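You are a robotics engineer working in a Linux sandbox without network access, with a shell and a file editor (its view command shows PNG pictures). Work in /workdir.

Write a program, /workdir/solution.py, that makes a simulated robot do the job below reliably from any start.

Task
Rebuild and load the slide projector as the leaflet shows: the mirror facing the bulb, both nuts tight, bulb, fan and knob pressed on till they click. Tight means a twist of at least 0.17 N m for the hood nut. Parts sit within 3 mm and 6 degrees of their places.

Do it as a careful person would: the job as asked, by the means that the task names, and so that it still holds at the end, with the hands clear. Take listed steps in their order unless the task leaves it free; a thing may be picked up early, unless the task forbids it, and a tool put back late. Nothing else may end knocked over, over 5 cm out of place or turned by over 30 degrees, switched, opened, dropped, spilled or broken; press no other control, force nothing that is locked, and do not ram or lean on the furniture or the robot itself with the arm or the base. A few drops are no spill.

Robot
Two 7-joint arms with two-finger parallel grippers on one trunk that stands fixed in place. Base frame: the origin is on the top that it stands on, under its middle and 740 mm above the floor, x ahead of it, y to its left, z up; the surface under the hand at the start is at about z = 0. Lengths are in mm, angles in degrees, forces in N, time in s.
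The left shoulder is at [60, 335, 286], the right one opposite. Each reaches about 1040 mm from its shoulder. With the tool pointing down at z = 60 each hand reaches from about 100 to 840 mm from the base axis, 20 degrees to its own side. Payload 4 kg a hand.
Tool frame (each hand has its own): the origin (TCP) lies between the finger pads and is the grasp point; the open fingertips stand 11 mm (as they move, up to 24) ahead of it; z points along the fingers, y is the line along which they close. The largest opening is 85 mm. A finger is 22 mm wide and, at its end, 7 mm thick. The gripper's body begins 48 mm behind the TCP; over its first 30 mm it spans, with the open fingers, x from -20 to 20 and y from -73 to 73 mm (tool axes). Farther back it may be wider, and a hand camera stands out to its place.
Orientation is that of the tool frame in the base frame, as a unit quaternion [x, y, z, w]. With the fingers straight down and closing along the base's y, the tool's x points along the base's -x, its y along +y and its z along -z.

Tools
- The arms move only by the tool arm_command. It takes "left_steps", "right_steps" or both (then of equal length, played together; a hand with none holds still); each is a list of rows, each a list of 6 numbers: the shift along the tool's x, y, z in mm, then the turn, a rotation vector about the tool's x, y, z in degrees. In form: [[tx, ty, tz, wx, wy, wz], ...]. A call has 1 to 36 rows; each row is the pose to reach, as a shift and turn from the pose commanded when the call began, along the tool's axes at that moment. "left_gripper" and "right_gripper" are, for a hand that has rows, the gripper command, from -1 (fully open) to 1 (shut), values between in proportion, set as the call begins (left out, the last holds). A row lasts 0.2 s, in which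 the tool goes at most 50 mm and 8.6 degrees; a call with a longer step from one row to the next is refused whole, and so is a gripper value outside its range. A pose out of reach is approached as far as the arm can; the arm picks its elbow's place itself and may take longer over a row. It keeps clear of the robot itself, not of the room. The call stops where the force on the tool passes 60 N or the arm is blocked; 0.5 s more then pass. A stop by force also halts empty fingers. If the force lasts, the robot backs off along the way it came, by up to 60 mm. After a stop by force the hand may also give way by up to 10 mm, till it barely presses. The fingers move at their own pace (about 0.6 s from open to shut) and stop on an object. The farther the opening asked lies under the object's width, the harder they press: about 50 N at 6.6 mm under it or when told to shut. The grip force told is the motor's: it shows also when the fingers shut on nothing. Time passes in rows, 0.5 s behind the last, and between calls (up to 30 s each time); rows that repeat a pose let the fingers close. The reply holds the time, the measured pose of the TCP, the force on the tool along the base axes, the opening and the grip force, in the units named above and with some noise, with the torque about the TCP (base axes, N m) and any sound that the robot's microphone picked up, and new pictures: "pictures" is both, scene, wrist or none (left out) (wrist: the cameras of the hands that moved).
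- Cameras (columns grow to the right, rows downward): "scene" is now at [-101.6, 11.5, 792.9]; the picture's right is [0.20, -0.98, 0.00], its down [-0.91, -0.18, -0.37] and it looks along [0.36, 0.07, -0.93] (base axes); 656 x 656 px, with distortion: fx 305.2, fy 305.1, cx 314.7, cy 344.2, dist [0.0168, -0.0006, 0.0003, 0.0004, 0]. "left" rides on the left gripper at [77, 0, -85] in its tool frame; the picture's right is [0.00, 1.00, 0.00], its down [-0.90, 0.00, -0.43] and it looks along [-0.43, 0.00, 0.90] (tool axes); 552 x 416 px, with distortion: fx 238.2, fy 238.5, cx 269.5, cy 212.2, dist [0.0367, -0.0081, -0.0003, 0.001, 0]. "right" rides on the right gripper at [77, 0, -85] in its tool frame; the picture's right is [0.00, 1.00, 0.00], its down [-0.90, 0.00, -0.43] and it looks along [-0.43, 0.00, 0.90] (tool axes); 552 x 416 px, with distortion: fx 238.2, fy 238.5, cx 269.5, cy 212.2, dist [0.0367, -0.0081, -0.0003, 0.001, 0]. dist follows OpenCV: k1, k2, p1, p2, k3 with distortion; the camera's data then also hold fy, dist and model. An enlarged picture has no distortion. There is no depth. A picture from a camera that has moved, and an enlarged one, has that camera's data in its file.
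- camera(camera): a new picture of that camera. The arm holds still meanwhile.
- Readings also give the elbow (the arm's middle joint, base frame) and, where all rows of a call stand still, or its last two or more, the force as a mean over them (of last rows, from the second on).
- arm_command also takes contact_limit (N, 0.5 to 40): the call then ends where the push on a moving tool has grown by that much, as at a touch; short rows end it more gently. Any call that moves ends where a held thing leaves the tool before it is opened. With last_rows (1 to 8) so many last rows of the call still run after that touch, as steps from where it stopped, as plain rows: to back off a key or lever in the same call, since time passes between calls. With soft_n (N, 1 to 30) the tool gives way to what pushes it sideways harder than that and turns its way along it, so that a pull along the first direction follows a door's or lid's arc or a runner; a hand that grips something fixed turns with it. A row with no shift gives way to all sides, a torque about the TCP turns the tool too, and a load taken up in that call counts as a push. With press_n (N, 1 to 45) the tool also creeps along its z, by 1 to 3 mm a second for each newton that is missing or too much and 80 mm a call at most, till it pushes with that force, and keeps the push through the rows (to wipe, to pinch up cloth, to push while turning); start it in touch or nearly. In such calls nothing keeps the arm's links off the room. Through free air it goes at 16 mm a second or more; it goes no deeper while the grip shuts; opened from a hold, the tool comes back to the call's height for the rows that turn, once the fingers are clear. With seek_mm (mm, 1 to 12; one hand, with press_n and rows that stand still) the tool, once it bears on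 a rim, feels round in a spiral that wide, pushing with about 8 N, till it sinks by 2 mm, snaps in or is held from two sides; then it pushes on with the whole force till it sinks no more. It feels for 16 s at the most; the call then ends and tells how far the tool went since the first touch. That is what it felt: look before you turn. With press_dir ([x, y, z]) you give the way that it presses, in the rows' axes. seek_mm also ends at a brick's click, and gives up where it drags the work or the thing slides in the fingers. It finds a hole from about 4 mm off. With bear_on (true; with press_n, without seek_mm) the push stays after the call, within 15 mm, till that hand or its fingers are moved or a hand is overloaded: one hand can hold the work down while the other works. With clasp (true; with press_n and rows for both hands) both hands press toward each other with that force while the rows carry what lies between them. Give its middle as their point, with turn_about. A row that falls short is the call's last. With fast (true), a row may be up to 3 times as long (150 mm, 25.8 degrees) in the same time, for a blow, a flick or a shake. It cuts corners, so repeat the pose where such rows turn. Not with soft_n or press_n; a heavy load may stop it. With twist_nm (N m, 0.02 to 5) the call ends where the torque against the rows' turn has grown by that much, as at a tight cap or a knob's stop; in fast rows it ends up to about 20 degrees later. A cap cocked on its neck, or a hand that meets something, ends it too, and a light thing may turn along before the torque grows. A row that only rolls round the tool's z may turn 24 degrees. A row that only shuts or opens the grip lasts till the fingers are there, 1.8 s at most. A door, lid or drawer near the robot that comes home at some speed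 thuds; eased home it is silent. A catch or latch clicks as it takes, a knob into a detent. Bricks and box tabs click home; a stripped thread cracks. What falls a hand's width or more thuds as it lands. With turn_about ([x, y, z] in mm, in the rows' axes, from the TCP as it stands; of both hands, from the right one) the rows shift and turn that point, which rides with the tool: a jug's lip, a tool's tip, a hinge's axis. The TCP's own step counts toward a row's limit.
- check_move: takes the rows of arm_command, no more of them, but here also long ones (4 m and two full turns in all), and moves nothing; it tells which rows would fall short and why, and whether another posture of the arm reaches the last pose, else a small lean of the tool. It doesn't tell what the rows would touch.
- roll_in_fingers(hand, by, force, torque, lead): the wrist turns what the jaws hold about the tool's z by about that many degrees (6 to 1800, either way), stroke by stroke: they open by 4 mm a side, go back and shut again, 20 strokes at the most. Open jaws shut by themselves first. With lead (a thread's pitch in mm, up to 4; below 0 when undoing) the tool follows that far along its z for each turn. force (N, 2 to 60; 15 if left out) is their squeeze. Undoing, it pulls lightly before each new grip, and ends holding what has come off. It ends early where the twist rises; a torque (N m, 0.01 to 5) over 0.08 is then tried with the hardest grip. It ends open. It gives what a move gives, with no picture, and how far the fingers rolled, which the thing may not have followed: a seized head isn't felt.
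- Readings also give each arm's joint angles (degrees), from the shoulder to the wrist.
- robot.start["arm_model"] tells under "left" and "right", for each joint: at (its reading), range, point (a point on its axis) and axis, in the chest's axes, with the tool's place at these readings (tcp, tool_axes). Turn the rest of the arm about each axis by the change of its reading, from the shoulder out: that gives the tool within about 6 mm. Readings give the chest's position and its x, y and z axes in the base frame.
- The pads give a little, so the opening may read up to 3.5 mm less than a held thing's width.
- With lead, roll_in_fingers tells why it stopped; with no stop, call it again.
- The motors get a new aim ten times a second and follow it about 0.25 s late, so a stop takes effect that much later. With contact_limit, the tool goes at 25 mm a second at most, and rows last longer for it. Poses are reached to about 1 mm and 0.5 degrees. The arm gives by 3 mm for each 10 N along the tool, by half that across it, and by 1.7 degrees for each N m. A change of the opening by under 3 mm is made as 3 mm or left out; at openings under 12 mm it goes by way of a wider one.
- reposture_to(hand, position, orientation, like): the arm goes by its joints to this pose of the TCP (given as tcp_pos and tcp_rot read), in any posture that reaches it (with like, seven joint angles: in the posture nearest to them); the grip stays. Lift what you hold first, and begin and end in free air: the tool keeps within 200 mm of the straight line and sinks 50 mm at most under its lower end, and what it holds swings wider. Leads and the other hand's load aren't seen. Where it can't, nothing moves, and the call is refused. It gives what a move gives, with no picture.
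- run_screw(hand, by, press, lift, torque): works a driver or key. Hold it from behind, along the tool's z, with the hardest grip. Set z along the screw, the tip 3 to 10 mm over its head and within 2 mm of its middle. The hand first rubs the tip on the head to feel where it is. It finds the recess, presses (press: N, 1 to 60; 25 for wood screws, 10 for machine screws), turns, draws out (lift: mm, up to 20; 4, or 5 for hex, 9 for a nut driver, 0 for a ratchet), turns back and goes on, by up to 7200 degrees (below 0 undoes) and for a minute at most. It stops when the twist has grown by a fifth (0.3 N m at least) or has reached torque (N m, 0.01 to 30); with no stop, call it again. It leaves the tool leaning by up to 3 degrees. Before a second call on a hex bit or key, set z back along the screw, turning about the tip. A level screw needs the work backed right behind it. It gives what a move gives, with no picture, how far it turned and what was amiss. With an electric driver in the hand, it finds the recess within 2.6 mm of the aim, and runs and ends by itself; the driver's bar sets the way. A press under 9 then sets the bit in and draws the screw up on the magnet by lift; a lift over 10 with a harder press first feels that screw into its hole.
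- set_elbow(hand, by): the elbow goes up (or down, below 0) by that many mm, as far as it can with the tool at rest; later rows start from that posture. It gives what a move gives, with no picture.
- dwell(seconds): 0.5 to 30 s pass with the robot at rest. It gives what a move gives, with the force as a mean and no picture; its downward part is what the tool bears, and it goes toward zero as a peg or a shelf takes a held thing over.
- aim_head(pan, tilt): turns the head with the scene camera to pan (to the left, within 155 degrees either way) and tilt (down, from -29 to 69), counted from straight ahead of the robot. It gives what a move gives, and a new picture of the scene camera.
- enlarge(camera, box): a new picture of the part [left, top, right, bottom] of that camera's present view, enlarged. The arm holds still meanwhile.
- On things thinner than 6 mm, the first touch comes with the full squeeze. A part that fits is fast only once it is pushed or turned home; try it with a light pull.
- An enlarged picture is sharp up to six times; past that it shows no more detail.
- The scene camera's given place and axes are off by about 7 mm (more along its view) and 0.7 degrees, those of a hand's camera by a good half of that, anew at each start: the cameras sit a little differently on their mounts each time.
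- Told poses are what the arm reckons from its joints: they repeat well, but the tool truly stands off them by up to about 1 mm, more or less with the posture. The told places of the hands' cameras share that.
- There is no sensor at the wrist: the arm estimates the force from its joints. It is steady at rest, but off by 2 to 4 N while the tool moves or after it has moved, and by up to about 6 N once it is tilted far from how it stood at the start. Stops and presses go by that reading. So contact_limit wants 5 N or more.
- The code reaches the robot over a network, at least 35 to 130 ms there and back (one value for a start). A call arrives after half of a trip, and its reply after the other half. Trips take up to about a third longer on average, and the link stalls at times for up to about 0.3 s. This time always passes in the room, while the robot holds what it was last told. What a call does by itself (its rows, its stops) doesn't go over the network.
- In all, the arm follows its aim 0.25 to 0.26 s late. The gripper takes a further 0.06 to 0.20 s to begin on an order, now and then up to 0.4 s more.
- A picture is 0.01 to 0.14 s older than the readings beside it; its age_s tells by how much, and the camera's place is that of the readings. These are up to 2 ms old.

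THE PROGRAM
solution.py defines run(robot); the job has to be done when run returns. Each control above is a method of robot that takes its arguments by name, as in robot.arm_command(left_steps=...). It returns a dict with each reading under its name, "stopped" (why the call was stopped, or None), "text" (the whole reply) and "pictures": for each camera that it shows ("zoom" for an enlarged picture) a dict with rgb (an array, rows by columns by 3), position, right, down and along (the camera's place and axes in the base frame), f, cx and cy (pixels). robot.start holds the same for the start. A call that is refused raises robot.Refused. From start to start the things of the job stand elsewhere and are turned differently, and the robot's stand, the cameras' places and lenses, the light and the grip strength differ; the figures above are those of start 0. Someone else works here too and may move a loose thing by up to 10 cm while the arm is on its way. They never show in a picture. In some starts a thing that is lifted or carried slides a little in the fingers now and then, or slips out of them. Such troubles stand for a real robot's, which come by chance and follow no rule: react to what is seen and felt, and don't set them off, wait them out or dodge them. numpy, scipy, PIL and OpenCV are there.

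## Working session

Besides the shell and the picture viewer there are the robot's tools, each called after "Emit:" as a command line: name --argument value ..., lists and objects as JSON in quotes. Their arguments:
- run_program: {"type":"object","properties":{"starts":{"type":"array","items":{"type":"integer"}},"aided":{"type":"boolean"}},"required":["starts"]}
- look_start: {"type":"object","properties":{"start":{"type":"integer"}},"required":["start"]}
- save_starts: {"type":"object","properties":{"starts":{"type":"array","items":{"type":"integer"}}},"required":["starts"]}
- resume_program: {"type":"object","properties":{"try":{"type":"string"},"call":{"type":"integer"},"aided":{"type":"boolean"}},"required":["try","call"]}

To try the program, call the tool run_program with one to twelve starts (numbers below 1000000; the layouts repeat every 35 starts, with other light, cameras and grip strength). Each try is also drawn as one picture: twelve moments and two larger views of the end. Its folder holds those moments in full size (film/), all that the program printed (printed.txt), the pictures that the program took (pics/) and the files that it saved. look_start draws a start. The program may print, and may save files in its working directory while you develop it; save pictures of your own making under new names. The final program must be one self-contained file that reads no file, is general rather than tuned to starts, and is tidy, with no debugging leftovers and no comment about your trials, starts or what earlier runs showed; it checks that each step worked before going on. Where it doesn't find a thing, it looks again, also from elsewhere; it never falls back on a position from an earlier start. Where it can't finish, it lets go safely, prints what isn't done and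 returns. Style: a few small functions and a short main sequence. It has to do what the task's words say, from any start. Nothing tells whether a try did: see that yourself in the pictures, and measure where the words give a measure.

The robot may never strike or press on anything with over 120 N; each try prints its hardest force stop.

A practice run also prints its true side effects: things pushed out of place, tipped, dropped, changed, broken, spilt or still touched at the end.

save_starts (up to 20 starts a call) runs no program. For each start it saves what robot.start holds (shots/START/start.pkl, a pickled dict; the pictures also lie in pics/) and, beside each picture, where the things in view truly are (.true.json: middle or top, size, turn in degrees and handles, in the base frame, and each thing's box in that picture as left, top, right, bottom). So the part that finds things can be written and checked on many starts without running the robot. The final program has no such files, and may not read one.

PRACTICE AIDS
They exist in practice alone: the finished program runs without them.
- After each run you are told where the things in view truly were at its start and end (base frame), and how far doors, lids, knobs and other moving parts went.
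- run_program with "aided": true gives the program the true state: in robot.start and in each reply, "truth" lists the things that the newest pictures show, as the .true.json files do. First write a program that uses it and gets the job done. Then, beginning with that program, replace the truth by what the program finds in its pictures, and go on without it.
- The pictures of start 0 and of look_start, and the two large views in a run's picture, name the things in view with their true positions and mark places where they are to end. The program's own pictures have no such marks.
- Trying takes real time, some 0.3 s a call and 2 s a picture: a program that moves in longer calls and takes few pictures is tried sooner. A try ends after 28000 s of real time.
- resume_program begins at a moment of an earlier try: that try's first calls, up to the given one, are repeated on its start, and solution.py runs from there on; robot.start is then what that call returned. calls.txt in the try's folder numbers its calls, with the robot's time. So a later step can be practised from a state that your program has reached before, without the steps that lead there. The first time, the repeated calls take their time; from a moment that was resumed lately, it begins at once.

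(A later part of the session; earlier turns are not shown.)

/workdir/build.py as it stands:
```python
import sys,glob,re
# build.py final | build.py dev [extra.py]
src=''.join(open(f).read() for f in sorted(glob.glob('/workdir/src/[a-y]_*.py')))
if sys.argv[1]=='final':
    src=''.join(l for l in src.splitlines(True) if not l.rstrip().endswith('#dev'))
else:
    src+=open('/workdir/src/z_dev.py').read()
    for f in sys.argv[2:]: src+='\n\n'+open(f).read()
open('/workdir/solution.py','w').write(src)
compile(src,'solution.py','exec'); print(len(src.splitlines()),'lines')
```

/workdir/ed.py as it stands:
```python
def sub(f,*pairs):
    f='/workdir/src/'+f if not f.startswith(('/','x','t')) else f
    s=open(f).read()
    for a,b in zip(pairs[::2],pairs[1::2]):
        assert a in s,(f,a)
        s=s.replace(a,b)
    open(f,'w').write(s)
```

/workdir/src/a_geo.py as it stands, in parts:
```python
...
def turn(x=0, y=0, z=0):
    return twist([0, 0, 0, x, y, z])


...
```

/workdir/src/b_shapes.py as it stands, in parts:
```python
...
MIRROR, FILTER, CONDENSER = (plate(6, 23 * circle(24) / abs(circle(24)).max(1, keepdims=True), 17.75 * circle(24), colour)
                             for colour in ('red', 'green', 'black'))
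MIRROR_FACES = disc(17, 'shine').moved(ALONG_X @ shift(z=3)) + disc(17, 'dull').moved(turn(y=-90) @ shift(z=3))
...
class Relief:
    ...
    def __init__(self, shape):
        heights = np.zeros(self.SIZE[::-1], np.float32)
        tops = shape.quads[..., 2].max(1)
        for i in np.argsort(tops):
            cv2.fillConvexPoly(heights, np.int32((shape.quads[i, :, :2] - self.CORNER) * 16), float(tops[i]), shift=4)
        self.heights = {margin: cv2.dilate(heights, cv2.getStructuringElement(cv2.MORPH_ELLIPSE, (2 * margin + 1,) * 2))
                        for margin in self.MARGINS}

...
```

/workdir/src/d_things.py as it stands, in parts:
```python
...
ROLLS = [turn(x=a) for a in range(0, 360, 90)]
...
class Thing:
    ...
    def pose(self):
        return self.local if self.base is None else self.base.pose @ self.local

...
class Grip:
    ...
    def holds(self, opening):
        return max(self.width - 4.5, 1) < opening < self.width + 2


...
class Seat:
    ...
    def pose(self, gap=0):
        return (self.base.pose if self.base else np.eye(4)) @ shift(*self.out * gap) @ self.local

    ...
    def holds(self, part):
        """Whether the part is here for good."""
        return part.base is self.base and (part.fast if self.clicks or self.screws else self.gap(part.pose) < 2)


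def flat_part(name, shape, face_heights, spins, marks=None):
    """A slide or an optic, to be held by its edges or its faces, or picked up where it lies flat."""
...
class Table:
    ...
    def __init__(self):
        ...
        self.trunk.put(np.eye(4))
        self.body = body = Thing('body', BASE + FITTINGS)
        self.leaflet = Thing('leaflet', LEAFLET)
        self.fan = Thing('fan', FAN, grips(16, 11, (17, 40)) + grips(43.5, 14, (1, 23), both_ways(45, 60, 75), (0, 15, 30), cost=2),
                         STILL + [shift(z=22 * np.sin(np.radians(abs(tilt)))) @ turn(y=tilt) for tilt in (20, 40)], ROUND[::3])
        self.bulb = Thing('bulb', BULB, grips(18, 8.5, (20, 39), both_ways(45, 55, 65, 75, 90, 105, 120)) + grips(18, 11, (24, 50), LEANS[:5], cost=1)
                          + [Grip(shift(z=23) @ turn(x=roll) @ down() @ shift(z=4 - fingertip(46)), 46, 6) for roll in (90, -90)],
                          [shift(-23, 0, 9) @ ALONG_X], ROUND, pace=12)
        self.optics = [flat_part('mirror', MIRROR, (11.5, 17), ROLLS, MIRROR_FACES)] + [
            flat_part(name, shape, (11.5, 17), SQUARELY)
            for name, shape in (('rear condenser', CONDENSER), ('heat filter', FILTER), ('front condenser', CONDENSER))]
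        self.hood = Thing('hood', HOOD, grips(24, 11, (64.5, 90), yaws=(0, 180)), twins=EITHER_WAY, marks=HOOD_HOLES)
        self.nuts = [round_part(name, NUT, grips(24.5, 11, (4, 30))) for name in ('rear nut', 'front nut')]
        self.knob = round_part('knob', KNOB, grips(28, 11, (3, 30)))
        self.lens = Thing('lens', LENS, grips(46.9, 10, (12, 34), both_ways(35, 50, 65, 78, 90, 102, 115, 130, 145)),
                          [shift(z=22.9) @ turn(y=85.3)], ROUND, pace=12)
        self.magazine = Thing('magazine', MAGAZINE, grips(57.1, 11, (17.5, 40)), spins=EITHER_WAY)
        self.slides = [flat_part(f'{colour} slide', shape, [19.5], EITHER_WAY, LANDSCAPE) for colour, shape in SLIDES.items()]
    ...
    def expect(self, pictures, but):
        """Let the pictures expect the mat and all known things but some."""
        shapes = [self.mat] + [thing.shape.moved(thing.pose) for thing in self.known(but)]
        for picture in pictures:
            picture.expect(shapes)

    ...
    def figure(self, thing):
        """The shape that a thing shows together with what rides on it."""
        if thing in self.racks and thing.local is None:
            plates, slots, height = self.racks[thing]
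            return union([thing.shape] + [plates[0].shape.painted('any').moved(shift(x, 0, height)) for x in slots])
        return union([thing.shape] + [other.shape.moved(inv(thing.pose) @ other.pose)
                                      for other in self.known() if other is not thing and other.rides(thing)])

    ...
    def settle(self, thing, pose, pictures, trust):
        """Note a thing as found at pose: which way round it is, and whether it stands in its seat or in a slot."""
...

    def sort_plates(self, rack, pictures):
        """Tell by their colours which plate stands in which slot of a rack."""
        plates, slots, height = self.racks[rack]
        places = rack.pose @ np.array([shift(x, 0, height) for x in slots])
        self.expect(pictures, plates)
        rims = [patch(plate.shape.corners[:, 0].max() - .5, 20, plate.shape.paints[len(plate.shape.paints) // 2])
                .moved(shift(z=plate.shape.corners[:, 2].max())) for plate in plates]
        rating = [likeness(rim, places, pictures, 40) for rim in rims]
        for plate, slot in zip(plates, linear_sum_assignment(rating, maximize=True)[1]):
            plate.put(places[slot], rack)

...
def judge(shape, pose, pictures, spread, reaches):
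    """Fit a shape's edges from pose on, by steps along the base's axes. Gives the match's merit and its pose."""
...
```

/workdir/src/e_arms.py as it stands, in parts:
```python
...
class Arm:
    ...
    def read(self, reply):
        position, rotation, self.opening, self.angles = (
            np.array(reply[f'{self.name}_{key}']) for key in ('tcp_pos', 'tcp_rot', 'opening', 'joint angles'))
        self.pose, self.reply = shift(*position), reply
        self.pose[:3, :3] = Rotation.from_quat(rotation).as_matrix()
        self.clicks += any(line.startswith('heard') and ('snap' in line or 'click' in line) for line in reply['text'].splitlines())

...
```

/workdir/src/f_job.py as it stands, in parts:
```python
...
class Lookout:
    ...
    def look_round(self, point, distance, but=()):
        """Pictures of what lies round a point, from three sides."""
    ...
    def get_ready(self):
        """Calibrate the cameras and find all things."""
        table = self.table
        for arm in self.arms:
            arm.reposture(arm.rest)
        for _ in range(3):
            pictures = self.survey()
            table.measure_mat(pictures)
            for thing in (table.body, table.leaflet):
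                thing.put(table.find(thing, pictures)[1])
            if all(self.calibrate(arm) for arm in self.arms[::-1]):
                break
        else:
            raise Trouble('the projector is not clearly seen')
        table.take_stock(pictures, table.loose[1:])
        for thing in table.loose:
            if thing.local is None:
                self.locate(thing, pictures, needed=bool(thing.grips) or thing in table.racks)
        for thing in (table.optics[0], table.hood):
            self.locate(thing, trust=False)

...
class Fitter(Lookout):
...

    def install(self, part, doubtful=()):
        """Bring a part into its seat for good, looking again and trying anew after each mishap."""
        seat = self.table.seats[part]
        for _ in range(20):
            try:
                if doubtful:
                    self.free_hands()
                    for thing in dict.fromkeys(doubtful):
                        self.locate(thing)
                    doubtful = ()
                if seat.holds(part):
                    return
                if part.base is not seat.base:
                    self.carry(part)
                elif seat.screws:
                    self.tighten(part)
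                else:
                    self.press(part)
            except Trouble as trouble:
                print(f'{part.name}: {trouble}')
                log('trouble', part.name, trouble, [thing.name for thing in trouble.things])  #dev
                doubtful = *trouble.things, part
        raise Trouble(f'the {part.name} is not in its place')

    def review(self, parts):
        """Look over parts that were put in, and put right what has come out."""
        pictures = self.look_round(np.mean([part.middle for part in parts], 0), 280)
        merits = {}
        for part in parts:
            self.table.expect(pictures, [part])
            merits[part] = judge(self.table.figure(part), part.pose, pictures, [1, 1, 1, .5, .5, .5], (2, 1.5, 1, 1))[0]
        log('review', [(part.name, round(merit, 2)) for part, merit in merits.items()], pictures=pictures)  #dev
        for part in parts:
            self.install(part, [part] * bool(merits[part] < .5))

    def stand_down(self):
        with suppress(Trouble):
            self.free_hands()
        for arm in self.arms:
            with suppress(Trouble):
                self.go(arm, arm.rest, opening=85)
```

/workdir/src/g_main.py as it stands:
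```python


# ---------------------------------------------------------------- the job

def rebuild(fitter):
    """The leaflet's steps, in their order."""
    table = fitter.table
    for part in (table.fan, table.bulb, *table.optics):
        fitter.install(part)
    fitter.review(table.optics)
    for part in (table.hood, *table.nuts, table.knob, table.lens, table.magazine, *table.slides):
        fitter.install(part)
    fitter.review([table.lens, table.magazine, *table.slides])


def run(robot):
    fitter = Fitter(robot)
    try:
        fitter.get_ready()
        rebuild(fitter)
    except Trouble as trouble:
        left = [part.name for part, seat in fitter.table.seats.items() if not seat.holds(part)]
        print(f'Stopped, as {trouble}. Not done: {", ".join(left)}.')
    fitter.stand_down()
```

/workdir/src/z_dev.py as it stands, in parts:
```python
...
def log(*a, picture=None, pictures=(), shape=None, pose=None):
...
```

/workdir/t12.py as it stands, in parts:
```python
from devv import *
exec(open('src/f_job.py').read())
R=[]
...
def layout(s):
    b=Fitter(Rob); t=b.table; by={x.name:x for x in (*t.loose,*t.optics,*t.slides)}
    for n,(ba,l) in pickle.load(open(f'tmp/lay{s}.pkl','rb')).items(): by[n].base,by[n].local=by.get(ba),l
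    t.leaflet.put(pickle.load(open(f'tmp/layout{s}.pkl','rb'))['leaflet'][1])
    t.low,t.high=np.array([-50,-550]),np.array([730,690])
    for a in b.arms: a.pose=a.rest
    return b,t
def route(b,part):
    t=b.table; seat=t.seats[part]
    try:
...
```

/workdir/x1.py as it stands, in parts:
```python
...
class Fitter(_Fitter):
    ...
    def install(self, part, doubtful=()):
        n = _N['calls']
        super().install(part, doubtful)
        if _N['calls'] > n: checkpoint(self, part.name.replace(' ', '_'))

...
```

```bash
cd /workdir; python3 - <<'E'
from ed import sub
sub('t12.py',"    for a in b.arms: a.pose=a.rest\n","    for a in b.arms: a.pose=a.rest\n    m=t.optics[0]\n    if m.pose[1,0]>0: m.local=m.local@turn(z=180)\n")
E
(OMP_NUM_THREADS=1 python3 t12.py 0 1 2 3 4 5 > tmp/a.txt &  OMP_NUM_THREADS=1 python3 t12.py 6 7 8 9 10 11 > tmp/b.txt; wait); cat tmp/a.txt tmp/b.txt
```

```text
0 [6, 6] fan:6.4l6 bulb:10.9l8 mirror:4.4l33 rear c:3.8l16 heat f:4.2l16 front :6.7l11 hood:0.6l1 rear n:6.4l2 front :1.7r2 knob:4.3l4 lens:8.4l4 magazi:4.5r0 white :2.4l0 blue s:2.4l0 yellow:2.8l0 green :2.5l0 red sl:2.5l0 orange:2.5l0 26
1 [6, 6] fan:0.5l0 bulb:32.0r4* bulb:9.5r8 mirror:1.8r0 rear c:1.7r0 heat f:3.8l16 front :6.2l16 hood:0.6l1 rear n:1.7r2 front :1.5r1 knob:1.9r0 lens:4.8r13 magazi:4.3l0 white :2.8l0 blue s:2.2r0 yellow:4.1l0 green :2.3l0 red sl:2.3l0 orange:2.3l0 26
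2 [6, 6] fan:0.6r0 bulb:14.1l12* bulb:7.4r8 mirror:3.9r2 rear c:2.1r0 heat f:7.3r16 front :12.0l20 hood:0.3l1 rear n:2.9r2 front :2.5r2 knob:4.1l1 lens:4.9r13 magazi:9.6l0 white :3.2r9 blue s:2.3l0 yellow:6.1r2 green :2.3l0 red sl:5.8l1 orange:2.4l0 27
3 [6, 6] fan:1.0r0 bulb:13.1l4* bulb:7.4r8 mirror:2.6l4 rear c:3.4l2 heat f:3.7l16 front :5.7l14 hood:3.4l5 rear n:3.4r2 front :1.5r1 knob:1.5r0 lens:5.3r4 magazi:4.3r0 white :2.5l0 blue s:2.2l0 yellow:4.3l0 green :2.2l0 red sl:3.6l0 orange:2.3l0 28
4 [6, 6] fan:4.6l4 bulb:13.6r11* bulb:7.5l8 mirror:2.9r2 rear c:3.1l2 heat f:3.6l16 front :6.1l16 hood:2.5l5 rear n:1.5l1 front :1.5l1 knob:1.7r0 lens:5.2r4 magazi:1.7l0 white :3.9l9 blue s:2.2l0 yellow:5.5l0 green :2.3l0 red sl:4.9l0 orange:2.9l0 28
5 [6, 6] fan:6.1r4 bulb:11.5l0 mirror:3.8l8 rear c:4.4l16 heat f:3.6l16 front :6.2l16 hood:2.1l5 rear n:1.4l1 front :1.5r2 knob:1.6r0 lens:5.4r4 magazi:4.4l0 white :4.9r11 blue s:2.3l0 yellow:10.9r11 green :2.4l0 red sl:7.9l1 orange:3.8l0 33
6 [6, 6] fan:1.3l2 bulb:15.6r11* bulb:10.0l7 mirror:1.8r0 rear c:5.2r1 heat f:3.5r14 front :5.5r14 hood:2.8l4 rear n:1.8l1 front :1.6r0 knob:6.4r4 lens:6.3r13 magazi:2.0r0 white :3.2r9 blue s:2.4l0 yellow:4.7r9 green :2.6l0 red sl:4.1r9 orange:3.4l0 27
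7 [6, 6] fan:0.8l0 bulb:12.8l0 mirror:2.7l29 rear c:2.3l0 heat f:2.8l14 front :5.3l14 hood:1.4l4 rear n:1.7l1 front :1.5r2 knob:1.8r0 lens:4.5l4 magazi:4.4r0 white :3.3l9 blue s:2.5r0 yellow:6.3l2 green :2.2r0 red sl:3.2l0 orange:2.4r0 26
8 [6, 5] fan:1.4l0 bulb:11.7l0 mirror:5.5l37 rear c:5.2l18 heat f:5.5l18 front :7.8l18 hood:0.8l1 rear n:1.5l1 front :1.5l1 knob:2.8r1 lens:4.6r13 magazi:4.3r0 white :2.4l7 blue s:2.1r0 yellow:4.4l0 green :2.2r0 red sl:2.5l0 orange:2.5l0 25
9 [6, 6] fan:8.3r4 bulb:16.6l12* bulb:8.7r7 mirror:2.3r0 rear c:1.9r0 heat f:3.6l16 front :5.1l9 hood:0.6l0 rear n:1.5r0 front :4.2l1 knob:1.6r0 lens:6.6r13 magazi:2.2r0 white :2.3l0 blue s:2.3l0 yellow:2.3l0 green :2.3l0 red sl:2.3l0 orange:2.3l0 25
10 [6, 6] fan:1.1r0 bulb:14.0r11* bulb:8.3l7 mirror:3.2l4 rear c:2.6l0 heat f:3.7l16 front :7.0l16 hood:0.6l1 rear n:1.5l2 front :1.7l1 knob:1.5r0 lens:4.6r13 magazi:9.3r4* magazi:1.7r0 white :3.0l0 blue s:4.3l2 yellow:3.8l0 green :3.7l2 red sl:3.0l0 orange:3.5l0 28
11 [6, 6] fan:1.0l2 bulb:17.2r11* bulb:12.0l9 mirror:5.3r2 rear c:3.8r1 heat f:3.6l16 front :6.2l16 hood:2.3l4 rear n:2.6l2 front :2.8l1 knob:1.5r0 lens:4.8r4 magazi:4.8r0 white :2.1r7 blue s:2.3l0 yellow:2.8r0 green :2.3l0 red sl:3.1r0 orange:2.3l0 41
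```

```bash
cd /workdir; grep -h '^review' runs/022_start*/log.txt | sed 's/np.float64//g; s/np.float32//g' | cut -c1-260; grep -h '^inspect' runs/022_start3[578]/log.txt | awk '{for(i=1;i<=NF;i++) if ($i ~ /^-?[0-9]\.[0-9][0-9]$/) {printf "%s:%s ", $2, $i; break}}'; python3 - <<'E'
from ed import sub
s=open('src/f_job.py').read()
a=s.index("    def review(self"); b=s.index("    def stand_down(self")
s=s[:a]+'''    def review(self, parts):
        """Look over parts that were put in, and put right what has come out or stands the wrong way round."""
        for _ in range(2):
            pictures = self.look_round(np.mean([part.middle for part in parts], 0), 280)
            doubtful = [part for part in parts if not self.table.confirm(part, pictures)]
            log('review', [part.name for part in doubtful], pictures=pictures)  #dev
            if not doubtful:
                return
            for part in doubtful:
                self.install(part, [self.table.body, part])

'''+s[b:]
open('src/f_job.py','w').write(s)
sub('d_things.py','''    def sort_plates(self''','''    def confirm(self, part, pictures):
        """Whether the pictures show a part in its seat, the right way round."""
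        self.expect(pictures, [part])
        merit = judge(self.figure(part), part.pose, pictures, [1, 1, 1, .5, .5, .5], (2, 1.5, 1, 1))[0]
        log('confirm', part.name, merit)  #dev
        if merit > .5 and part.marks:
            self.settle(part, part.pose, pictures, True)
        return merit > .5 and self.seats[part].holds(part)

    def sort_plates(self''')
sub('g_main.py','''    for part in (table.fan, table.bulb, *table.optics):
        fitter.install(part)
    fitter.review(table.optics)
    for part in (table.hood, *table.nuts, table.knob, table.lens, table.magazine, *table.slides):
        fitter.install(part)
''','''    fitter.install(table.fan, table.bulb, table.mirror)
    fitter.review(table.mirror)
    fitter.install(*table.optics)
    fitter.review(*table.optics)
    fitter.install(table.hood, *table.nuts, table.knob, table.lens, table.magazine, *table.slides)
''',"fitter.review([table.lens, table.magazine, *table.slides])","fitter.review(table.lens, table.magazine, *table.slides)")
sub('f_job.py',"def review(self, parts)","def review(self, *parts)",
'''    def install(self, part, doubtful=()):
''','''    def install(self, *parts):
        for part in parts:
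            self.bring_home(part)

    def bring_home(self, part, doubtful=()):
''',"self.install(part, [self.table.body, part])","self.bring_home(part, [self.table.body, part])",
"(table.optics[0], table.hood)","(table.mirror, table.hood)")
sub('d_things.py',"""        self.optics = [flat_part('mirror', MIRROR, (11.5, 17), ROLLS, MIRROR_FACES)] + [
""","""        self.mirror = flat_part('mirror', MIRROR, (11.5, 17), ROLLS, MIRROR_FACES)
        self.optics = [self.mirror] + [
""")
sub('x1.py',"def install(self, part, doubtful=()):","def bring_home(self, part, doubtful=()):","super().install(part, doubtful)","super().bring_home(part, doubtful)")
sub('/workdir/sm',"""        elif w[0]=='review': cur+=' REV'+str(min(map(float,re.findall(r'\\((-?\\d+\\.\\d+)\\)',l))))""","""        elif w[0]=='review': cur+=' REV'+l[7:l.index(']')+1]""")
E
```

```text
review [('mirror', (1.26)), ('rear condenser', (1.09)), ('heat filter', (1.08)), ('front condenser', (0.92))] [55]
review [('lens', (0.82)), ('magazine', (0.77)), ('white slide', (0.95)), ('blue slide', (0.97)), ('yellow slide', (0.97)), ('green slide', (1.0)), ('red slide', (0.85)), ('orange slide', (0.74))] [148]
review [('mirror', (1.13)), ('rear condenser', (0.93)), ('heat filter', (1.04)), ('front condenser', (0.8))] [55]
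review [('mirror', (1.22)), ('rear condenser', (0.97)), ('heat filter', (0.99)), ('front condenser', (0.84))] [65]
review [('lens', (0.59)), ('magazine', (0.81)), ('white slide', (1.05)), ('blue slide', (0.94)), ('yellow slide', (0.96)), ('green slide', (0.76)), ('red slide', (0.79)), ('orange slide', (0.89))] [147]
review [('mirror', (1.15)), ('rear condenser', (0.93)), ('heat filter', (1.05)), ('front condenser', (0.94))] [51]
review [('lens', (1.02)), ('magazine', (0.79)), ('white slide', (0.92)), ('blue slide', (0.96)), ('yellow slide', (1.03)), ('green slide', (0.84)), ('red slide', (0.76)), ('orange slide', (0.96))] [133]
mirror:1.29 rear:-0.18 rear:0.46 heat:1.03 front:1.07 hood:1.12 lens:0.72 magazine:0.79 white:0.37 blue:0.42 yellow:0.43 green:0.58 red:0.82 orange:1.12 mirror:1.19 rear:0.98 front:0.82 hood:1.08 lens:1.03 magazine:0.98 white:1.07 blue:1.16 yellow:0.82 green:0.95 red:0.96 orange:1.04 mirror:1.32 rear:1.14 heat:1.17 front:0.90 hood:1.11 lens:0.91 magazine:0.93 white:0.97 blue:0.99 yellow:1.09 green:0.90 red:0.90 orange:1.23 
```

```bash
cd /workdir; (OMP_NUM_THREADS=1 timeout 560 python3 t20.py 0 1 2 3 4 5 > tmp/a.txt 2>&1 &  OMP_NUM_THREADS=1 timeout 560 python3 t20.py 6 7 8 9 10 11 > tmp/b.txt 2>&1; wait); cat tmp/a.txt tmp/b.txt | cut -c1-400; cat t19.py
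```

```text
0 16 [ -60 -550] [740 690] body 1.19 0.74 leaflet:0.95/-1 hood:1.20/1 slide r:1.06/-1 optics :1.15/-1 magazin:1.13/1 stand:1.37/-1 rear nu:1.29/-1 cradle:1.16/-1 fan:1.14/3 front n:1.08/-1 lens:1.07/1 bulb:1.01/3 knob:0.89/1 [504.  77.   0.   0.   0.   1.] 67s
1 16 [ -60 -550] [730 700] body 1.01 0.77 leaflet:0.97/-1 hood:1.11/1 slide r:1.20/-1 optics :1.07/-1 magazin:1.16/1 front n:1.45/-1 stand:1.43/-1 bulb:1.40/2 rear nu:1.28/-1 lens:1.15/0 cradle:1.15/-1 knob:1.00/-1 fan:0.75/1 [500.  46.   0.  -0.   0.  -1.] 64s
2 12 [ -60 -640] [730 590] body 1.12 0.70 leaflet:0.87/-1 hood:1.16/1 slide r:1.10/-1 optics :1.22/-1 magazin:1.14/2 stand:1.45/-1 bulb:1.29/2 rear nu:1.27/-1 cradle:1.18/-1 front n:1.17/-1 lens:1.04/1 fan:1.02/2 knob:0.97/-1 [526. -48.  -0.  -0.   0.  -0.] 49s
3 12 [ -60 -500] [740 740] body 1.06 0.72 leaflet:0.80/-1 hood:1.09/2 slide r:1.20/-1 optics :0.93/-1 magazin:1.31/2 stand:1.33/-1 cradle:1.28/-1 bulb:1.24/2 front n:1.20/-1 lens:1.19/1 rear nu:1.00/-1 fan:0.96/1 knob:0.89/-1 [524. 109.  -0.  -0.  -0.  -0.] 49s
4 12 [ -70 -550] [740 700] body 1.00 0.72 leaflet:0.94/-1 hood:1.24/1 slide r:1.12/-1 optics :1.14/-1 magazin:1.31/1 stand:1.40/-1 cradle:1.22/-1 bulb:1.21/2 rear nu:1.20/-1 front n:1.07/-1 knob:1.03/-1 fan:1.03/0 lens:0.99/2 [520.  42.  -0.   0.  -0.  -0.] 49s
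5 12 [ -60 -540] [730 700] body 1.16 0.74 leaflet:0.93/-1 hood:1.02/2 slide r:1.06/-1 optics :1.10/-1 magazin:1.29/1 stand:1.24/-1 cradle:1.19/-1 bulb:1.18/2 front n:1.15/-1 rear nu:1.04/-1 lens:1.03/1 fan:0.94/2 knob:0.80/-1 [526.  50.   0.   0.  -0.   0.] 51s
6 12 [ -60 -640] [740 590] body 0.95 0.73 leaflet:1.03/-1 hood:0.82/3 slide r:1.13/-1 optics :0.94/-1 magazin:1.25/1 bulb:1.26/2 stand:1.26/-1 cradle:1.21/-1 rear nu:1.20/-1 lens:1.16/1 front n:1.04/-1 knob:0.99/-1 fan:0.96/2 [519. -39.   0.  -0.  -0.  -1.] 52s
7 12 [ -70 -440] [730 750] body 1.09 0.71 leaflet:0.85/-1 hood:1.00/1 slide r:1.19/-1 optics :1.11/-1 magazin:1.30/1 stand:1.44/-1 bulb:1.25/2 cradle:1.19/-1 front n:1.14/-1 lens:1.06/1 fan:1.05/1 rear nu:1.04/-1 knob:0.98/1 [520. 156.   0.   0.  -0.  -1.] 50s
8 12 [ -50 -450] [730 750] body 1.06 0.70 leaflet:0.91/-1 hood:0.91/3 slide r:1.17/-1 optics :1.04/-1 magazin:1.27/1 stand:1.28/-1 cradle:1.23/-1 rear nu:1.21/178 front n:1.13/0 lens:1.07/1 fan:1.04/0 knob:1.00/3 bulb:0.87/4 [508. 127.   0.   0.  -0.   3.] 49s
9 12 [ -50 -550] [730 680] body 1.09 0.69 leaflet:1.01/-1 hood:1.04/2 slide r:1.15/-1 optics :1.13/-1 magazin:1.15/2 stand:1.39/-1 bulb:1.38/2 cradle:1.24/-1 rear nu:1.12/-1 front n:1.10/-1 knob:1.05/-1 lens:1.01/1 fan:0.81/0 [507.  49.   0.   0.   0.  -1.] 46s
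10 12 [ -60 -540] [730 690] body 1.28 0.71 leaflet:0.92/-1 hood:1.06/3 slide r:1.01/-1 optics :0.99/-1 magazin:1.05/0 stand:1.33/-1 fan:1.11/0 bulb:1.09/1 cradle:1.09/-1 front n:1.09/-1 knob:1.07/-1 rear nu:0.99/-1 lens:0.75/2 [522.  21.   0.   0.  -0.  -1.] 50s
11 12 [ -70 -540] [730 690] body 1.00 0.65 leaflet:0.90/-1 hood:1.15/1 slide r:1.12/-1 optics :1.10/-1 magazin:1.06/4 stand:1.35/-1 bulb:1.35/1 lens:1.20/0 fan:1.19/0 cradle:1.05/-1 front n:1.05/-1 knob:0.96/-1 rear nu:0.82/-1 [525.  51.   0.   0.  -0.   0.] 48s
# offline: general find on drop pictures
from devv import *
import re,os
HOOKS['marks']=lambda n,r: r.any() and print('    marks',r.round(2))
NAMES={'rear condenser':'condenser','front condenser':'condenser','rear nut':'nut','heat filter':'filter','lens':'projection','hood':'lamp hood','bulb':'projector bulb','magazine':'slide magazine'}
ORDER='mirror rear_condenser heat_filter front_condenser fan bulb rear_nut knob lens white_slide blue_slide yellow_slide green_slide magazine hood'.split()
for s in sys.argv[1].split(','):
    found={}; ims=[]
    for n in ORDER:
        f=f'runs/021_start{s}/drop_{n}.pkl'
        if not os.path.exists(f): continue
        P,W,by,d=drop(f); part=by[n.replace('_',' ')]
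        for k,v in found.items(): by[k].put(v)
        t0=time.process_time(); m,pose=W.find(part,P,True); dt=time.process_time()-t0
        part.put(d['before']@(ALONG_X if n=='lens' else np.eye(4)))
        part.put(shift(z=-W.relief([part]).clearance(apply(part.pose,part.shape.corners),0))@part.pose)
        if m>.5: W.settle(part,pose,P,True); found[part.name]=pose=part.pose
        key=NAMES.get(part.name,part.name.replace(' slide',' photo')); mid=apply(pose,(part.shape.corners.min(0)+part.shape.corners.max(0))/2)
        tr=min([x for x in d['truth'] if key in x['name']] or [dict(centre=[0,0,0])],key=lambda x:norm(mid-x['centre']))
        print(s,n,f'{m:.2f} {dt:.1f}s',mid.round(),(mid-tr['centre']).round(1),'tilt',round(np.degrees(np.arccos(pose[2,2]))),tr.get('tilt'),getattr(part.base,'name',''),flush=True)
        p=max(P,key=lambda p:-abs(p.pixels(apply(p.view,mid))-[276,208]).max()); im=draw(p,[(part.shape,pose)],2); c=(p.pixels(apply(p.view,mid))*2).astype(int).clip(150,[950,680])
        ims.append(im[c[1]-150:c[1]+150,c[0]-150:c[0]+150])
    mont(ims,f'tmp/m{s}.jpg',5)
```

```bash
cd /workdir; sed -i 's/^DROPS = .*/DROPS = .25/' x1.py; python3 build.py dev x1.py
```

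```text
1604 lines
```

Emit:
run_program --starts '[39,40,41,42,43,44]' --aided true

```text
start 39: the program ran to its end; ended at 1264 s after 479 calls; force stops 0; side effects: none; picture: runs/023_start39/film.png
truly, at the start (base frame, mm): projector body middle [285.0, 97.0, 58.0], turned 179.0 degrees; red-framed mirror middle [265.0, 352.0, 29.0], turned -90.0 degrees; condenser lens middle [265.0, 424.0, 29.0], turned -90.0 degrees; green heat filter middle [265.0, 388.0, 29.0], turned -90.0 degrees; condenser lens middle [265.0, 316.0, 29.0], turned -90.0 degrees; lamp hood middle [443.0, 449.0, 40.0], turned 35.0 degrees; projection lens middle [543.0, -381.0, 23.0], turned 57.0 degrees; slide magazine middle [310.0, -169.0, 13.0], turned -62.0 degrees; white photo slide middle [206.0, -253.0, 31.0], turned -90.0 degrees; blue photo slide middle [205.0, -157.0, 31.0], turned -90.0 degrees; yellow photo slide middle [206.0, -317.0, 31.0], turned -90.0 degrees; green photo slide middle [206.0, -189.0, 31.0], turned -90.0 degrees; red photo slide middle [206.0, -285.0, 31.0], turned -90.0 degrees; orange photo slide middle [206.0, -221.0, 31.0], turned -90.0 degrees; projector bulb middle [436.0, 241.0, 9.0], turned -116.0 degrees; orange fan middle [164.0, 263.0, 16.0], turned 0.0 degrees
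truly, at the end (base frame, mm): projector body middle [285.0, 97.0, 58.0], turned 179.0 degrees; red-framed mirror middle [360.0, 56.0, 63.0], turned 179.0 degrees; condenser lens middle [304.0, 56.0, 63.0], turned 179.0 degrees; green heat filter middle [280.0, 57.0, 63.0], turned 179.0 degrees; condenser lens middle [256.0, 57.0, 63.0], turned 179.0 degrees; lamp hood middle [337.0, 57.0, 80.0], turned 179.0 degrees; projection lens middle [543.0, -381.0, 23.0], turned 57.0 degrees; slide magazine middle [308.0, -169.0, 13.0], turned -62.0 degrees; white photo slide middle [206.0, -253.0, 31.0], turned -90.0 degrees; blue photo slide middle [205.0, -156.0, 31.0], turned -90.0 degrees; yellow photo slide middle [206.0, -317.0, 31.0], turned -90.0 degrees; green photo slide middle [205.0, -189.0, 31.0], turned -90.0 degrees; red photo slide middle [206.0, -285.0, 31.0], turned -90.0 degrees; orange photo slide middle [206.0, -221.0, 31.0], turned -90.0 degrees; projector bulb middle [332.0, 56.0, 63.0], turned 71.0 degrees; focus knob middle [271.0, -34.0, 9.0], turned -82.0 degrees
heat filter: it slipped out of the fingers
front condenser: it slipped out of the fingers (practice)
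rear nut: it slipped out of the fingers (practice)
front nut: it slipped out of the fingers (practice)
front nut: the left arm did not get there: it fell short
front nut: the left arm did not get there: it fell short
front nut: the left arm did not get there: it fell short
front nut: the left arm did not get there: it fell short
front nut: the left arm did not get there: it fell short
front nut: the left arm did not get there: it fell short
front nut: the left arm did not get there: it fell short
front nut: the left arm did not get there: it fell short
front nut: the left arm did not get there: it fell short
front nut: the left arm did not get there: it fell short
front nut: the left arm did not get there: it fell short
front nut: the left arm did not get there: it fell short
front nut: the left arm did not get there: it fell short
front nut: the left arm did not get there: it fell short
front nut: the left arm did not get there: it fell short
front nut: the left arm did not get there: it fell short
front nut: the left arm did not get there: it fell short
front nut: the left arm did not get there: it fell short
front nut: the left arm did not get there: it fell short
Stopped, as the front nut is not in its place. Not done: front nut, knob, lens, magazine, white slide, blue slide, yellow slide, green slide, red slide, orange slide.

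start 40: the program ran to its end; ended at 3017 s after 1059 calls; force stops 0; side effects: none; picture: runs/023_start40/film.png
truly, at the start (base frame, mm): projector body middle [248.0, 57.0, 58.0], turned 176.0 degrees; red-framed mirror middle [248.0, 377.0, 29.0], turned -112.0 degrees; condenser lens middle [275.0, 444.0, 29.0], turned -112.0 degrees; green heat filter middle [262.0, 410.0, 29.0], turned -112.0 degrees; condenser lens middle [235.0, 343.0, 29.0], turned -112.0 degrees; lamp hood middle [595.0, 387.0, 40.0], turned 36.0 degrees; projection lens middle [409.0, -401.0, 23.0], turned -73.0 degrees; slide magazine middle [272.0, -150.0, 13.0], turned -115.0 degrees; white photo slide middle [154.0, -222.0, 31.0], turned -83.0 degrees; blue photo slide middle [143.0, -127.0, 31.0], turned -83.0 degrees; yellow photo slide middle [162.0, -286.0, 31.0], turned -83.0 degrees; green photo slide middle [147.0, -159.0, 31.0], turned -83.0 degrees; red photo slide middle [158.0, -254.0, 31.0], turned -83.0 degrees; orange photo slide middle [150.0, -190.0, 31.0], turned -83.0 degrees; projector bulb middle [310.0, 209.0, 9.0], turned -72.0 degrees; orange fan middle [109.0, 244.0, 16.0], turned 54.0 degrees
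truly, at the end (base frame, mm): projector body middle [248.0, 57.0, 58.0], turned 176.0 degrees; condenser lens middle [218.0, 19.0, 63.0], turned 176.0 degrees; lamp hood middle [297.0, 14.0, 80.0], turned 175.0 degrees; projection lens middle [144.0, 25.0, 64.0], turned 176.0 degrees; slide magazine middle [288.0, 111.0, 53.0], turned 176.0 degrees; white photo slide middle [333.0, 107.0, 69.0], turned 176.0 degrees; blue photo slide middle [315.0, 109.0, 69.0], turned -4.0 degrees; yellow photo slide middle [297.0, 110.0, 69.0], turned -4.0 degrees; green photo slide middle [279.0, 111.0, 69.0], turned -4.0 degrees; red photo slide middle [261.0, 113.0, 69.0], turned -4.0 degrees; orange photo slide middle [244.0, 114.0, 69.0], turned -4.0 degrees; focus knob middle [153.0, 120.0, 53.0], turned 142.0 degrees; hood nut middle [232.0, 56.0, 109.0], turned 85.0 degrees; hood nut middle [376.0, -26.0, 109.0], turned 11.0 degrees; lens rack middle [255.0, 394.0, 10.0], turned -112.0 degrees
rear condenser: it slipped out of the fingers (practice)
front condenser: it slipped out of the fingers (practice)
front nut: it slipped out of the fingers
knob: it slipped out of the fingers (practice)
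magazine: the fingers met something beside the magazine
white slide: it slipped out of the fingers
white slide: the white slide is out of reach
white slide: it slipped out of the fingers
white slide: the white slide is not in the fingers
blue slide: it slipped out of the fingers (practice)
blue slide: the blue slide does not go home
yellow slide: the yellow slide is out of reach
yellow slide: the yellow slide is out of reach
yellow slide: the yellow slide is out of reach
yellow slide: the yellow slide is out of reach
yellow slide: the yellow slide is out of reach
yellow slide: the yellow slide is out of reach
yellow slide: the yellow slide is out of reach
yellow slide: the yellow slide is out of reach
yellow slide: the yellow slide is out of reach
yellow slide: the yellow slide is out of reach
yellow slide: the yellow slide is out of reach
yellow slide: the yellow slide is out of reach
yellow slide: the yellow slide is out of reach
yellow slide: the yellow slide is out of reach
yellow slide: the yellow slide is out of reach
yellow slide: the yellow slide is out of reach
yellow slide: the yellow slide is out of reach
yellow slide: the yellow slide is out of reach
yellow slide: the yellow slide is out of reach
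yellow slide: the yellow slide is out of reach
Stopped, as the yellow slide is not in its place. Not done: yellow slide.

start 41: the program ran to its end; ended at 2865 s after 987 calls; force stops 0; side effects: none; picture: runs/023_start41/film.png
truly, at the start (base frame, mm): projector body middle [312.0, -32.0, 58.0], turned -90.0 degrees; red-framed mirror middle [158.0, 136.0, 29.0], turned -73.0 degrees; condenser lens middle [136.0, 205.0, 29.0], turned -73.0 degrees; green heat filter middle [147.0, 171.0, 29.0], turned -73.0 degrees; condenser lens middle [169.0, 102.0, 29.0], turned -73.0 degrees; lamp hood middle [529.0, 316.0, 40.0], turned -162.0 degrees; projection lens middle [245.0, -517.0, 23.0], turned -177.0 degrees; slide magazine middle [431.0, -556.0, 13.0], turned -133.0 degrees; white photo slide middle [275.0, -356.0, 31.0], turned -109.0 degrees; blue photo slide middle [306.0, -266.0, 31.0], turned -109.0 degrees; yellow photo slide middle [254.0, -417.0, 31.0], turned -109.0 degrees; green photo slide middle [296.0, -296.0, 31.0], turned -109.0 degrees; red photo slide middle [264.0, -386.0, 31.0], turned -109.0 degrees; orange photo slide middle [285.0, -326.0, 31.0], turned -109.0 degrees; projector bulb middle [457.0, 80.0, 9.0], turned 132.0 degrees; orange fan middle [315.0, 376.0, 16.0], turned 67.0 degrees
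truly, at the end (base frame, mm): projector body middle [309.0, -13.0, 58.0], turned -88.0 degrees; condenser lens middle [350.0, -40.0, 63.0], turned -88.0 degrees; lamp hood middle [347.0, 40.0, 80.0], turned -88.0 degrees; projection lens middle [352.0, -114.0, 64.0], turned -88.0 degrees; slide magazine middle [252.0, 20.0, 53.0], turned -89.0 degrees; white photo slide middle [251.0, 66.0, 69.0], turned -89.0 degrees; blue photo slide middle [251.0, 48.0, 69.0], turned -88.0 degrees; yellow photo slide middle [252.0, 30.0, 69.0], turned -89.0 degrees; green photo slide middle [252.0, 11.0, 69.0], turned -88.0 degrees; red photo slide middle [253.0, -7.0, 69.0], turned 91.0 degrees; orange photo slide middle [253.0, -24.0, 69.0], turned -89.0 degrees; projector bulb middle [347.0, 36.0, 63.0], turned -23.0 degrees; orange fan middle [345.0, 103.0, 60.0], turned -88.0 degrees; focus knob middle [257.0, -115.0, 53.0], turned -62.0 degrees; hood nut middle [312.0, -29.0, 109.0], turned 71.0 degrees; hood nut middle [379.0, 123.0, 109.0], turned 162.0 degrees
bulb: it slipped out of the fingers (practice)
mirror: it slipped out of the fingers (practice)
rear condenser: it slipped out of the fingers (practice)
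lens: the fingers met something beside the lens
lens: it slipped out of the fingers (practice)
lens: the lens does not show in its place
lens: the body is not where it was
blue slide: the left arm did not get there: it fell short
green slide: the left arm did not get there: it fell short
red slide: the red slide does not go home
orange slide: the left arm did not get there: it fell short
green slide: the green slide is out of reach
green slide: the green slide is out of reach
green slide: the green slide is out of reach
green slide: the green slide is out of reach
green slide: the green slide is out of reach
green slide: the green slide is out of reach
green slide: the green slide is out of reach
green slide: the green slide is out of reach
green slide: the green slide is out of reach
green slide: the green slide is out of reach
green slide: the green slide is out of reach
green slide: the green slide is out of reach
green slide: the green slide is out of reach
green slide: the green slide is out of reach
green slide: the green slide is out of reach
green slide: the green slide is out of reach
green slide: the green slide is out of reach
green slide: the green slide is out of reach
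green slide: the green slide is out of reach
green slide: the green slide is out of reach
Stopped, as the green slide is not in its place. Not done: green slide.

start 42: the program ran to its end; ended at 2093 s after 640 calls; force stops 0; side effects: none; picture: runs/023_start42/film.png
truly, at the start (base frame, mm): projector body middle [287.0, 187.0, 58.0], turned -88.0 degrees; red-framed mirror middle [317.0, 486.0, 29.0], turned -75.0 degrees; condenser lens middle [299.0, 555.0, 29.0], turned -75.0 degrees; green heat filter middle [308.0, 520.0, 29.0], turned -75.0 degrees; condenser lens middle [327.0, 451.0, 29.0], turned -75.0 degrees; lamp hood middle [546.0, 523.0, 40.0], turned -1.0 degrees; projection lens middle [427.0, -194.0, 23.0], turned -78.0 degrees; slide magazine middle [328.0, -88.0, 13.0], turned -86.0 degrees; white photo slide middle [206.0, -127.0, 31.0], turned -96.0 degrees; blue photo slide middle [216.0, -31.0, 31.0], turned -96.0 degrees; yellow photo slide middle [199.0, -191.0, 31.0], turned -96.0 degrees; green photo slide middle [212.0, -63.0, 31.0], turned -96.0 degrees; red photo slide middle [202.0, -159.0, 31.0], turned -96.0 degrees; orange photo slide middle [209.0, -95.0, 31.0], turned -96.0 degrees; orange fan middle [469.0, 417.0, 16.0], turned -111.0 degrees; focus knob middle [402.0, -286.0, 9.0], turned 81.0 degrees
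truly, at the end (base frame, mm): projector body middle [288.0, 199.0, 58.0], turned -87.0 degrees; red-framed mirror middle [323.0, 277.0, 63.0], turned -87.0 degrees; condenser lens middle [328.0, 173.0, 63.0], turned -87.0 degrees; green heat filter middle [328.0, 197.0, 63.0], turned -87.0 degrees; condenser lens middle [327.0, 222.0, 63.0], turned 93.0 degrees; lamp hood middle [325.0, 253.0, 80.0], turned -87.0 degrees; projection lens middle [332.0, 97.0, 64.0], turned -87.0 degrees; slide magazine middle [328.0, -88.0, 13.0], turned -86.0 degrees; white photo slide middle [206.0, -127.0, 31.0], turned -96.0 degrees; blue photo slide middle [216.0, -31.0, 31.0], turned -96.0 degrees; yellow photo slide middle [199.0, -191.0, 31.0], turned -96.0 degrees; green photo slide middle [212.0, -63.0, 31.0], turned -96.0 degrees; red photo slide middle [202.0, -159.0, 31.0], turned -96.0 degrees; orange photo slide middle [209.0, -95.0, 31.0], turned -96.0 degrees; orange fan middle [322.0, 316.0, 60.0], turned -178.0 degrees; focus knob middle [237.0, 97.0, 53.0], turned 115.0 degrees
front nut: it slipped out of the fingers (practice)
lens: it slipped out of the fingers
lens: the lens does not show in its place
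lens: it slipped out of the fingers (practice)
lens: the lens does not go home
lens: the lens is out of reach
lens: the lens is out of reach
lens: the lens is out of reach
lens: the lens is out of reach
lens: the lens is out of reach
lens: the lens is out of reach
lens: the lens is out of reach
lens: the lens is out of reach
lens: the lens is out of reach
lens: the lens is out of reach
lens: the lens is out of reach
lens: the lens is out of reach
lens: the lens is out of reach
lens: the lens is out of reach
lens: the lens is out of reach
lens: the lens is out of reach
Stopped, as the lens is not in its place. Not done: lens, magazine, white slide, blue slide, yellow slide, green slide, red slide, orange slide.

start 43: the program ran to its end; ended at 2184 s after 714 calls; force stops 0; side effects: none; picture: runs/023_start43/film.png
truly, at the start (base frame, mm): projector body middle [377.0, 167.0, 58.0], turned -86.0 degrees; red-framed mirror middle [186.0, 365.0, 29.0], turned -71.0 degrees; green heat filter middle [174.0, 399.0, 29.0], turned -71.0 degrees; condenser lens middle [198.0, 331.0, 29.0], turned -71.0 degrees; lamp hood middle [540.0, 469.0, 40.0], turned -78.0 degrees; projection lens middle [474.0, -240.0, 23.0], turned 136.0 degrees; slide magazine middle [347.0, -79.0, 13.0], turned -108.0 degrees; white photo slide middle [164.0, -129.0, 31.0], turned -115.0 degrees; blue photo slide middle [205.0, -43.0, 31.0], turned -115.0 degrees; yellow photo slide middle [136.0, -187.0, 31.0], turned -115.0 degrees; green photo slide middle [191.0, -72.0, 31.0], turned -115.0 degrees; red photo slide middle [150.0, -158.0, 31.0], turned -115.0 degrees; orange photo slide middle [178.0, -100.0, 31.0], turned -115.0 degrees; projector bulb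 middle [228.0, 598.0, 9.0], turned 14.0 degrees; orange fan middle [317.0, 485.0, 16.0], turned -5.0 degrees; focus knob middle [115.0, 164.0, 9.0], turned -143.0 degrees
truly, at the end (base frame, mm): projector body middle [377.0, 167.0, 58.0], turned -86.0 degrees; condenser lens middle [416.0, 189.0, 63.0], turned -87.0 degrees; lamp hood middle [414.0, 221.0, 80.0], turned -86.0 degrees; projection lens middle [424.0, 68.0, 64.0], turned -86.0 degrees; slide magazine middle [320.0, 197.0, 53.0], turned -86.0 degrees; white photo slide middle [317.0, 242.0, 69.0], turned -86.0 degrees; blue photo slide middle [318.0, 225.0, 69.0], turned -86.0 degrees; yellow photo slide middle [319.0, 206.0, 69.0], turned -86.0 degrees; green photo slide middle [321.0, 189.0, 69.0], turned -86.0 degrees; red photo slide middle [322.0, 170.0, 69.0], turned -86.0 degrees; orange photo slide middle [323.0, 152.0, 69.0], turned -86.0 degrees; projector bulb middle [414.0, 217.0, 63.0], turned 76.0 degrees; orange fan middle [410.0, 284.0, 60.0], turned -87.0 degrees; focus knob middle [329.0, 63.0, 53.0], turned 153.0 degrees; hood nut middle [381.0, 151.0, 109.0], turned 23.0 degrees; hood nut middle [442.0, 305.0, 109.0], turned -48.0 degrees
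fan: it slipped out of the fingers (practice)
yellow slide: the yellow slide is out of reach
yellow slide: the yellow slide is out of reach
yellow slide: the yellow slide is out of reach
yellow slide: the yellow slide is out of reach
yellow slide: the yellow slide is out of reach
yellow slide: the yellow slide is out of reach
yellow slide: the yellow slide is out of reach
yellow slide: the yellow slide is out of reach
yellow slide: the yellow slide is out of reach
yellow slide: the yellow slide is out of reach
yellow slide: the yellow slide is out of reach
yellow slide: the yellow slide is out of reach
yellow slide: the yellow slide is out of reach
yellow slide: the yellow slide is out of reach
yellow slide: the yellow slide is out of reach
yellow slide: the yellow slide is out of reach
yellow slide: the yellow slide is out of reach
yellow slide: the yellow slide is out of reach
yellow slide: the yellow slide is out of reach
yellow slide: the yellow slide is out of reach
Stopped, as the yellow slide is not in its place. Not done: yellow slide.

start 44: the program ran to its end; ended at 1900 s after 631 calls; force stops 0; side effects: none; picture: runs/023_start44/film.png
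truly, at the start (base frame, mm): projector body middle [320.0, 90.0, 58.0], turned -179.0 degrees; red-framed mirror middle [272.0, 307.0, 29.0], turned -79.0 degrees; condenser lens middle [258.0, 378.0, 29.0], turned -79.0 degrees; green heat filter middle [265.0, 343.0, 29.0], turned -79.0 degrees; condenser lens middle [278.0, 272.0, 29.0], turned -79.0 degrees; lamp hood middle [586.0, 400.0, 40.0], turned 115.0 degrees; projection lens middle [307.0, -362.0, 23.0], turned 166.0 degrees; slide magazine middle [392.0, -267.0, 13.0], turned 89.0 degrees; white photo slide middle [285.0, -183.0, 31.0], turned -88.0 degrees; blue photo slide middle [281.0, -87.0, 31.0], turned -88.0 degrees; yellow photo slide middle [287.0, -247.0, 31.0], turned -88.0 degrees; green photo slide middle [282.0, -119.0, 31.0], turned -88.0 degrees; red photo slide middle [286.0, -215.0, 31.0], turned -88.0 degrees; orange photo slide middle [283.0, -151.0, 31.0], turned -88.0 degrees; projector bulb middle [333.0, 458.0, 9.0], turned 130.0 degrees; orange fan middle [149.0, 332.0, 16.0], turned 62.0 degrees
truly, at the end (base frame, mm): projector body middle [320.0, 90.0, 58.0], turned -179.0 degrees; red-framed mirror middle [397.0, 52.0, 63.0], turned -179.0 degrees; condenser lens middle [341.0, 51.0, 63.0], turned -179.0 degrees; green heat filter middle [317.0, 50.0, 63.0], turned -179.0 degrees; condenser lens middle [293.0, 50.0, 63.0], turned 0.0 degrees; lamp hood middle [374.0, 51.0, 80.0], turned -179.0 degrees; projection lens middle [220.0, 48.0, 64.0], turned -179.0 degrees; slide magazine middle [355.0, 147.0, 53.0], turned 1.0 degrees; white photo slide middle [400.0, 148.0, 69.0], turned 1.0 degrees; blue photo slide middle [382.0, 148.0, 69.0], turned 1.0 degrees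; yellow photo slide middle [364.0, 147.0, 69.0], turned 2.0 degrees; green photo slide middle [346.0, 147.0, 69.0], turned 1.0 degrees; red photo slide middle [328.0, 147.0, 69.0], turned 1.0 degrees; orange photo slide middle [310.0, 145.0, 69.0], turned 1.0 degrees; projector bulb middle [369.0, 51.0, 63.0], turned -150.0 degrees; orange fan middle [436.0, 53.0, 60.0], turned -132.0 degrees
fan: it slipped out of the fingers (practice)
bulb: it slipped out of the fingers (practice)
mirror: it slipped out of the fingers (practice)
rear condenser: it slipped out of the fingers (practice)
white slide: it slipped out of the fingers (practice)
```

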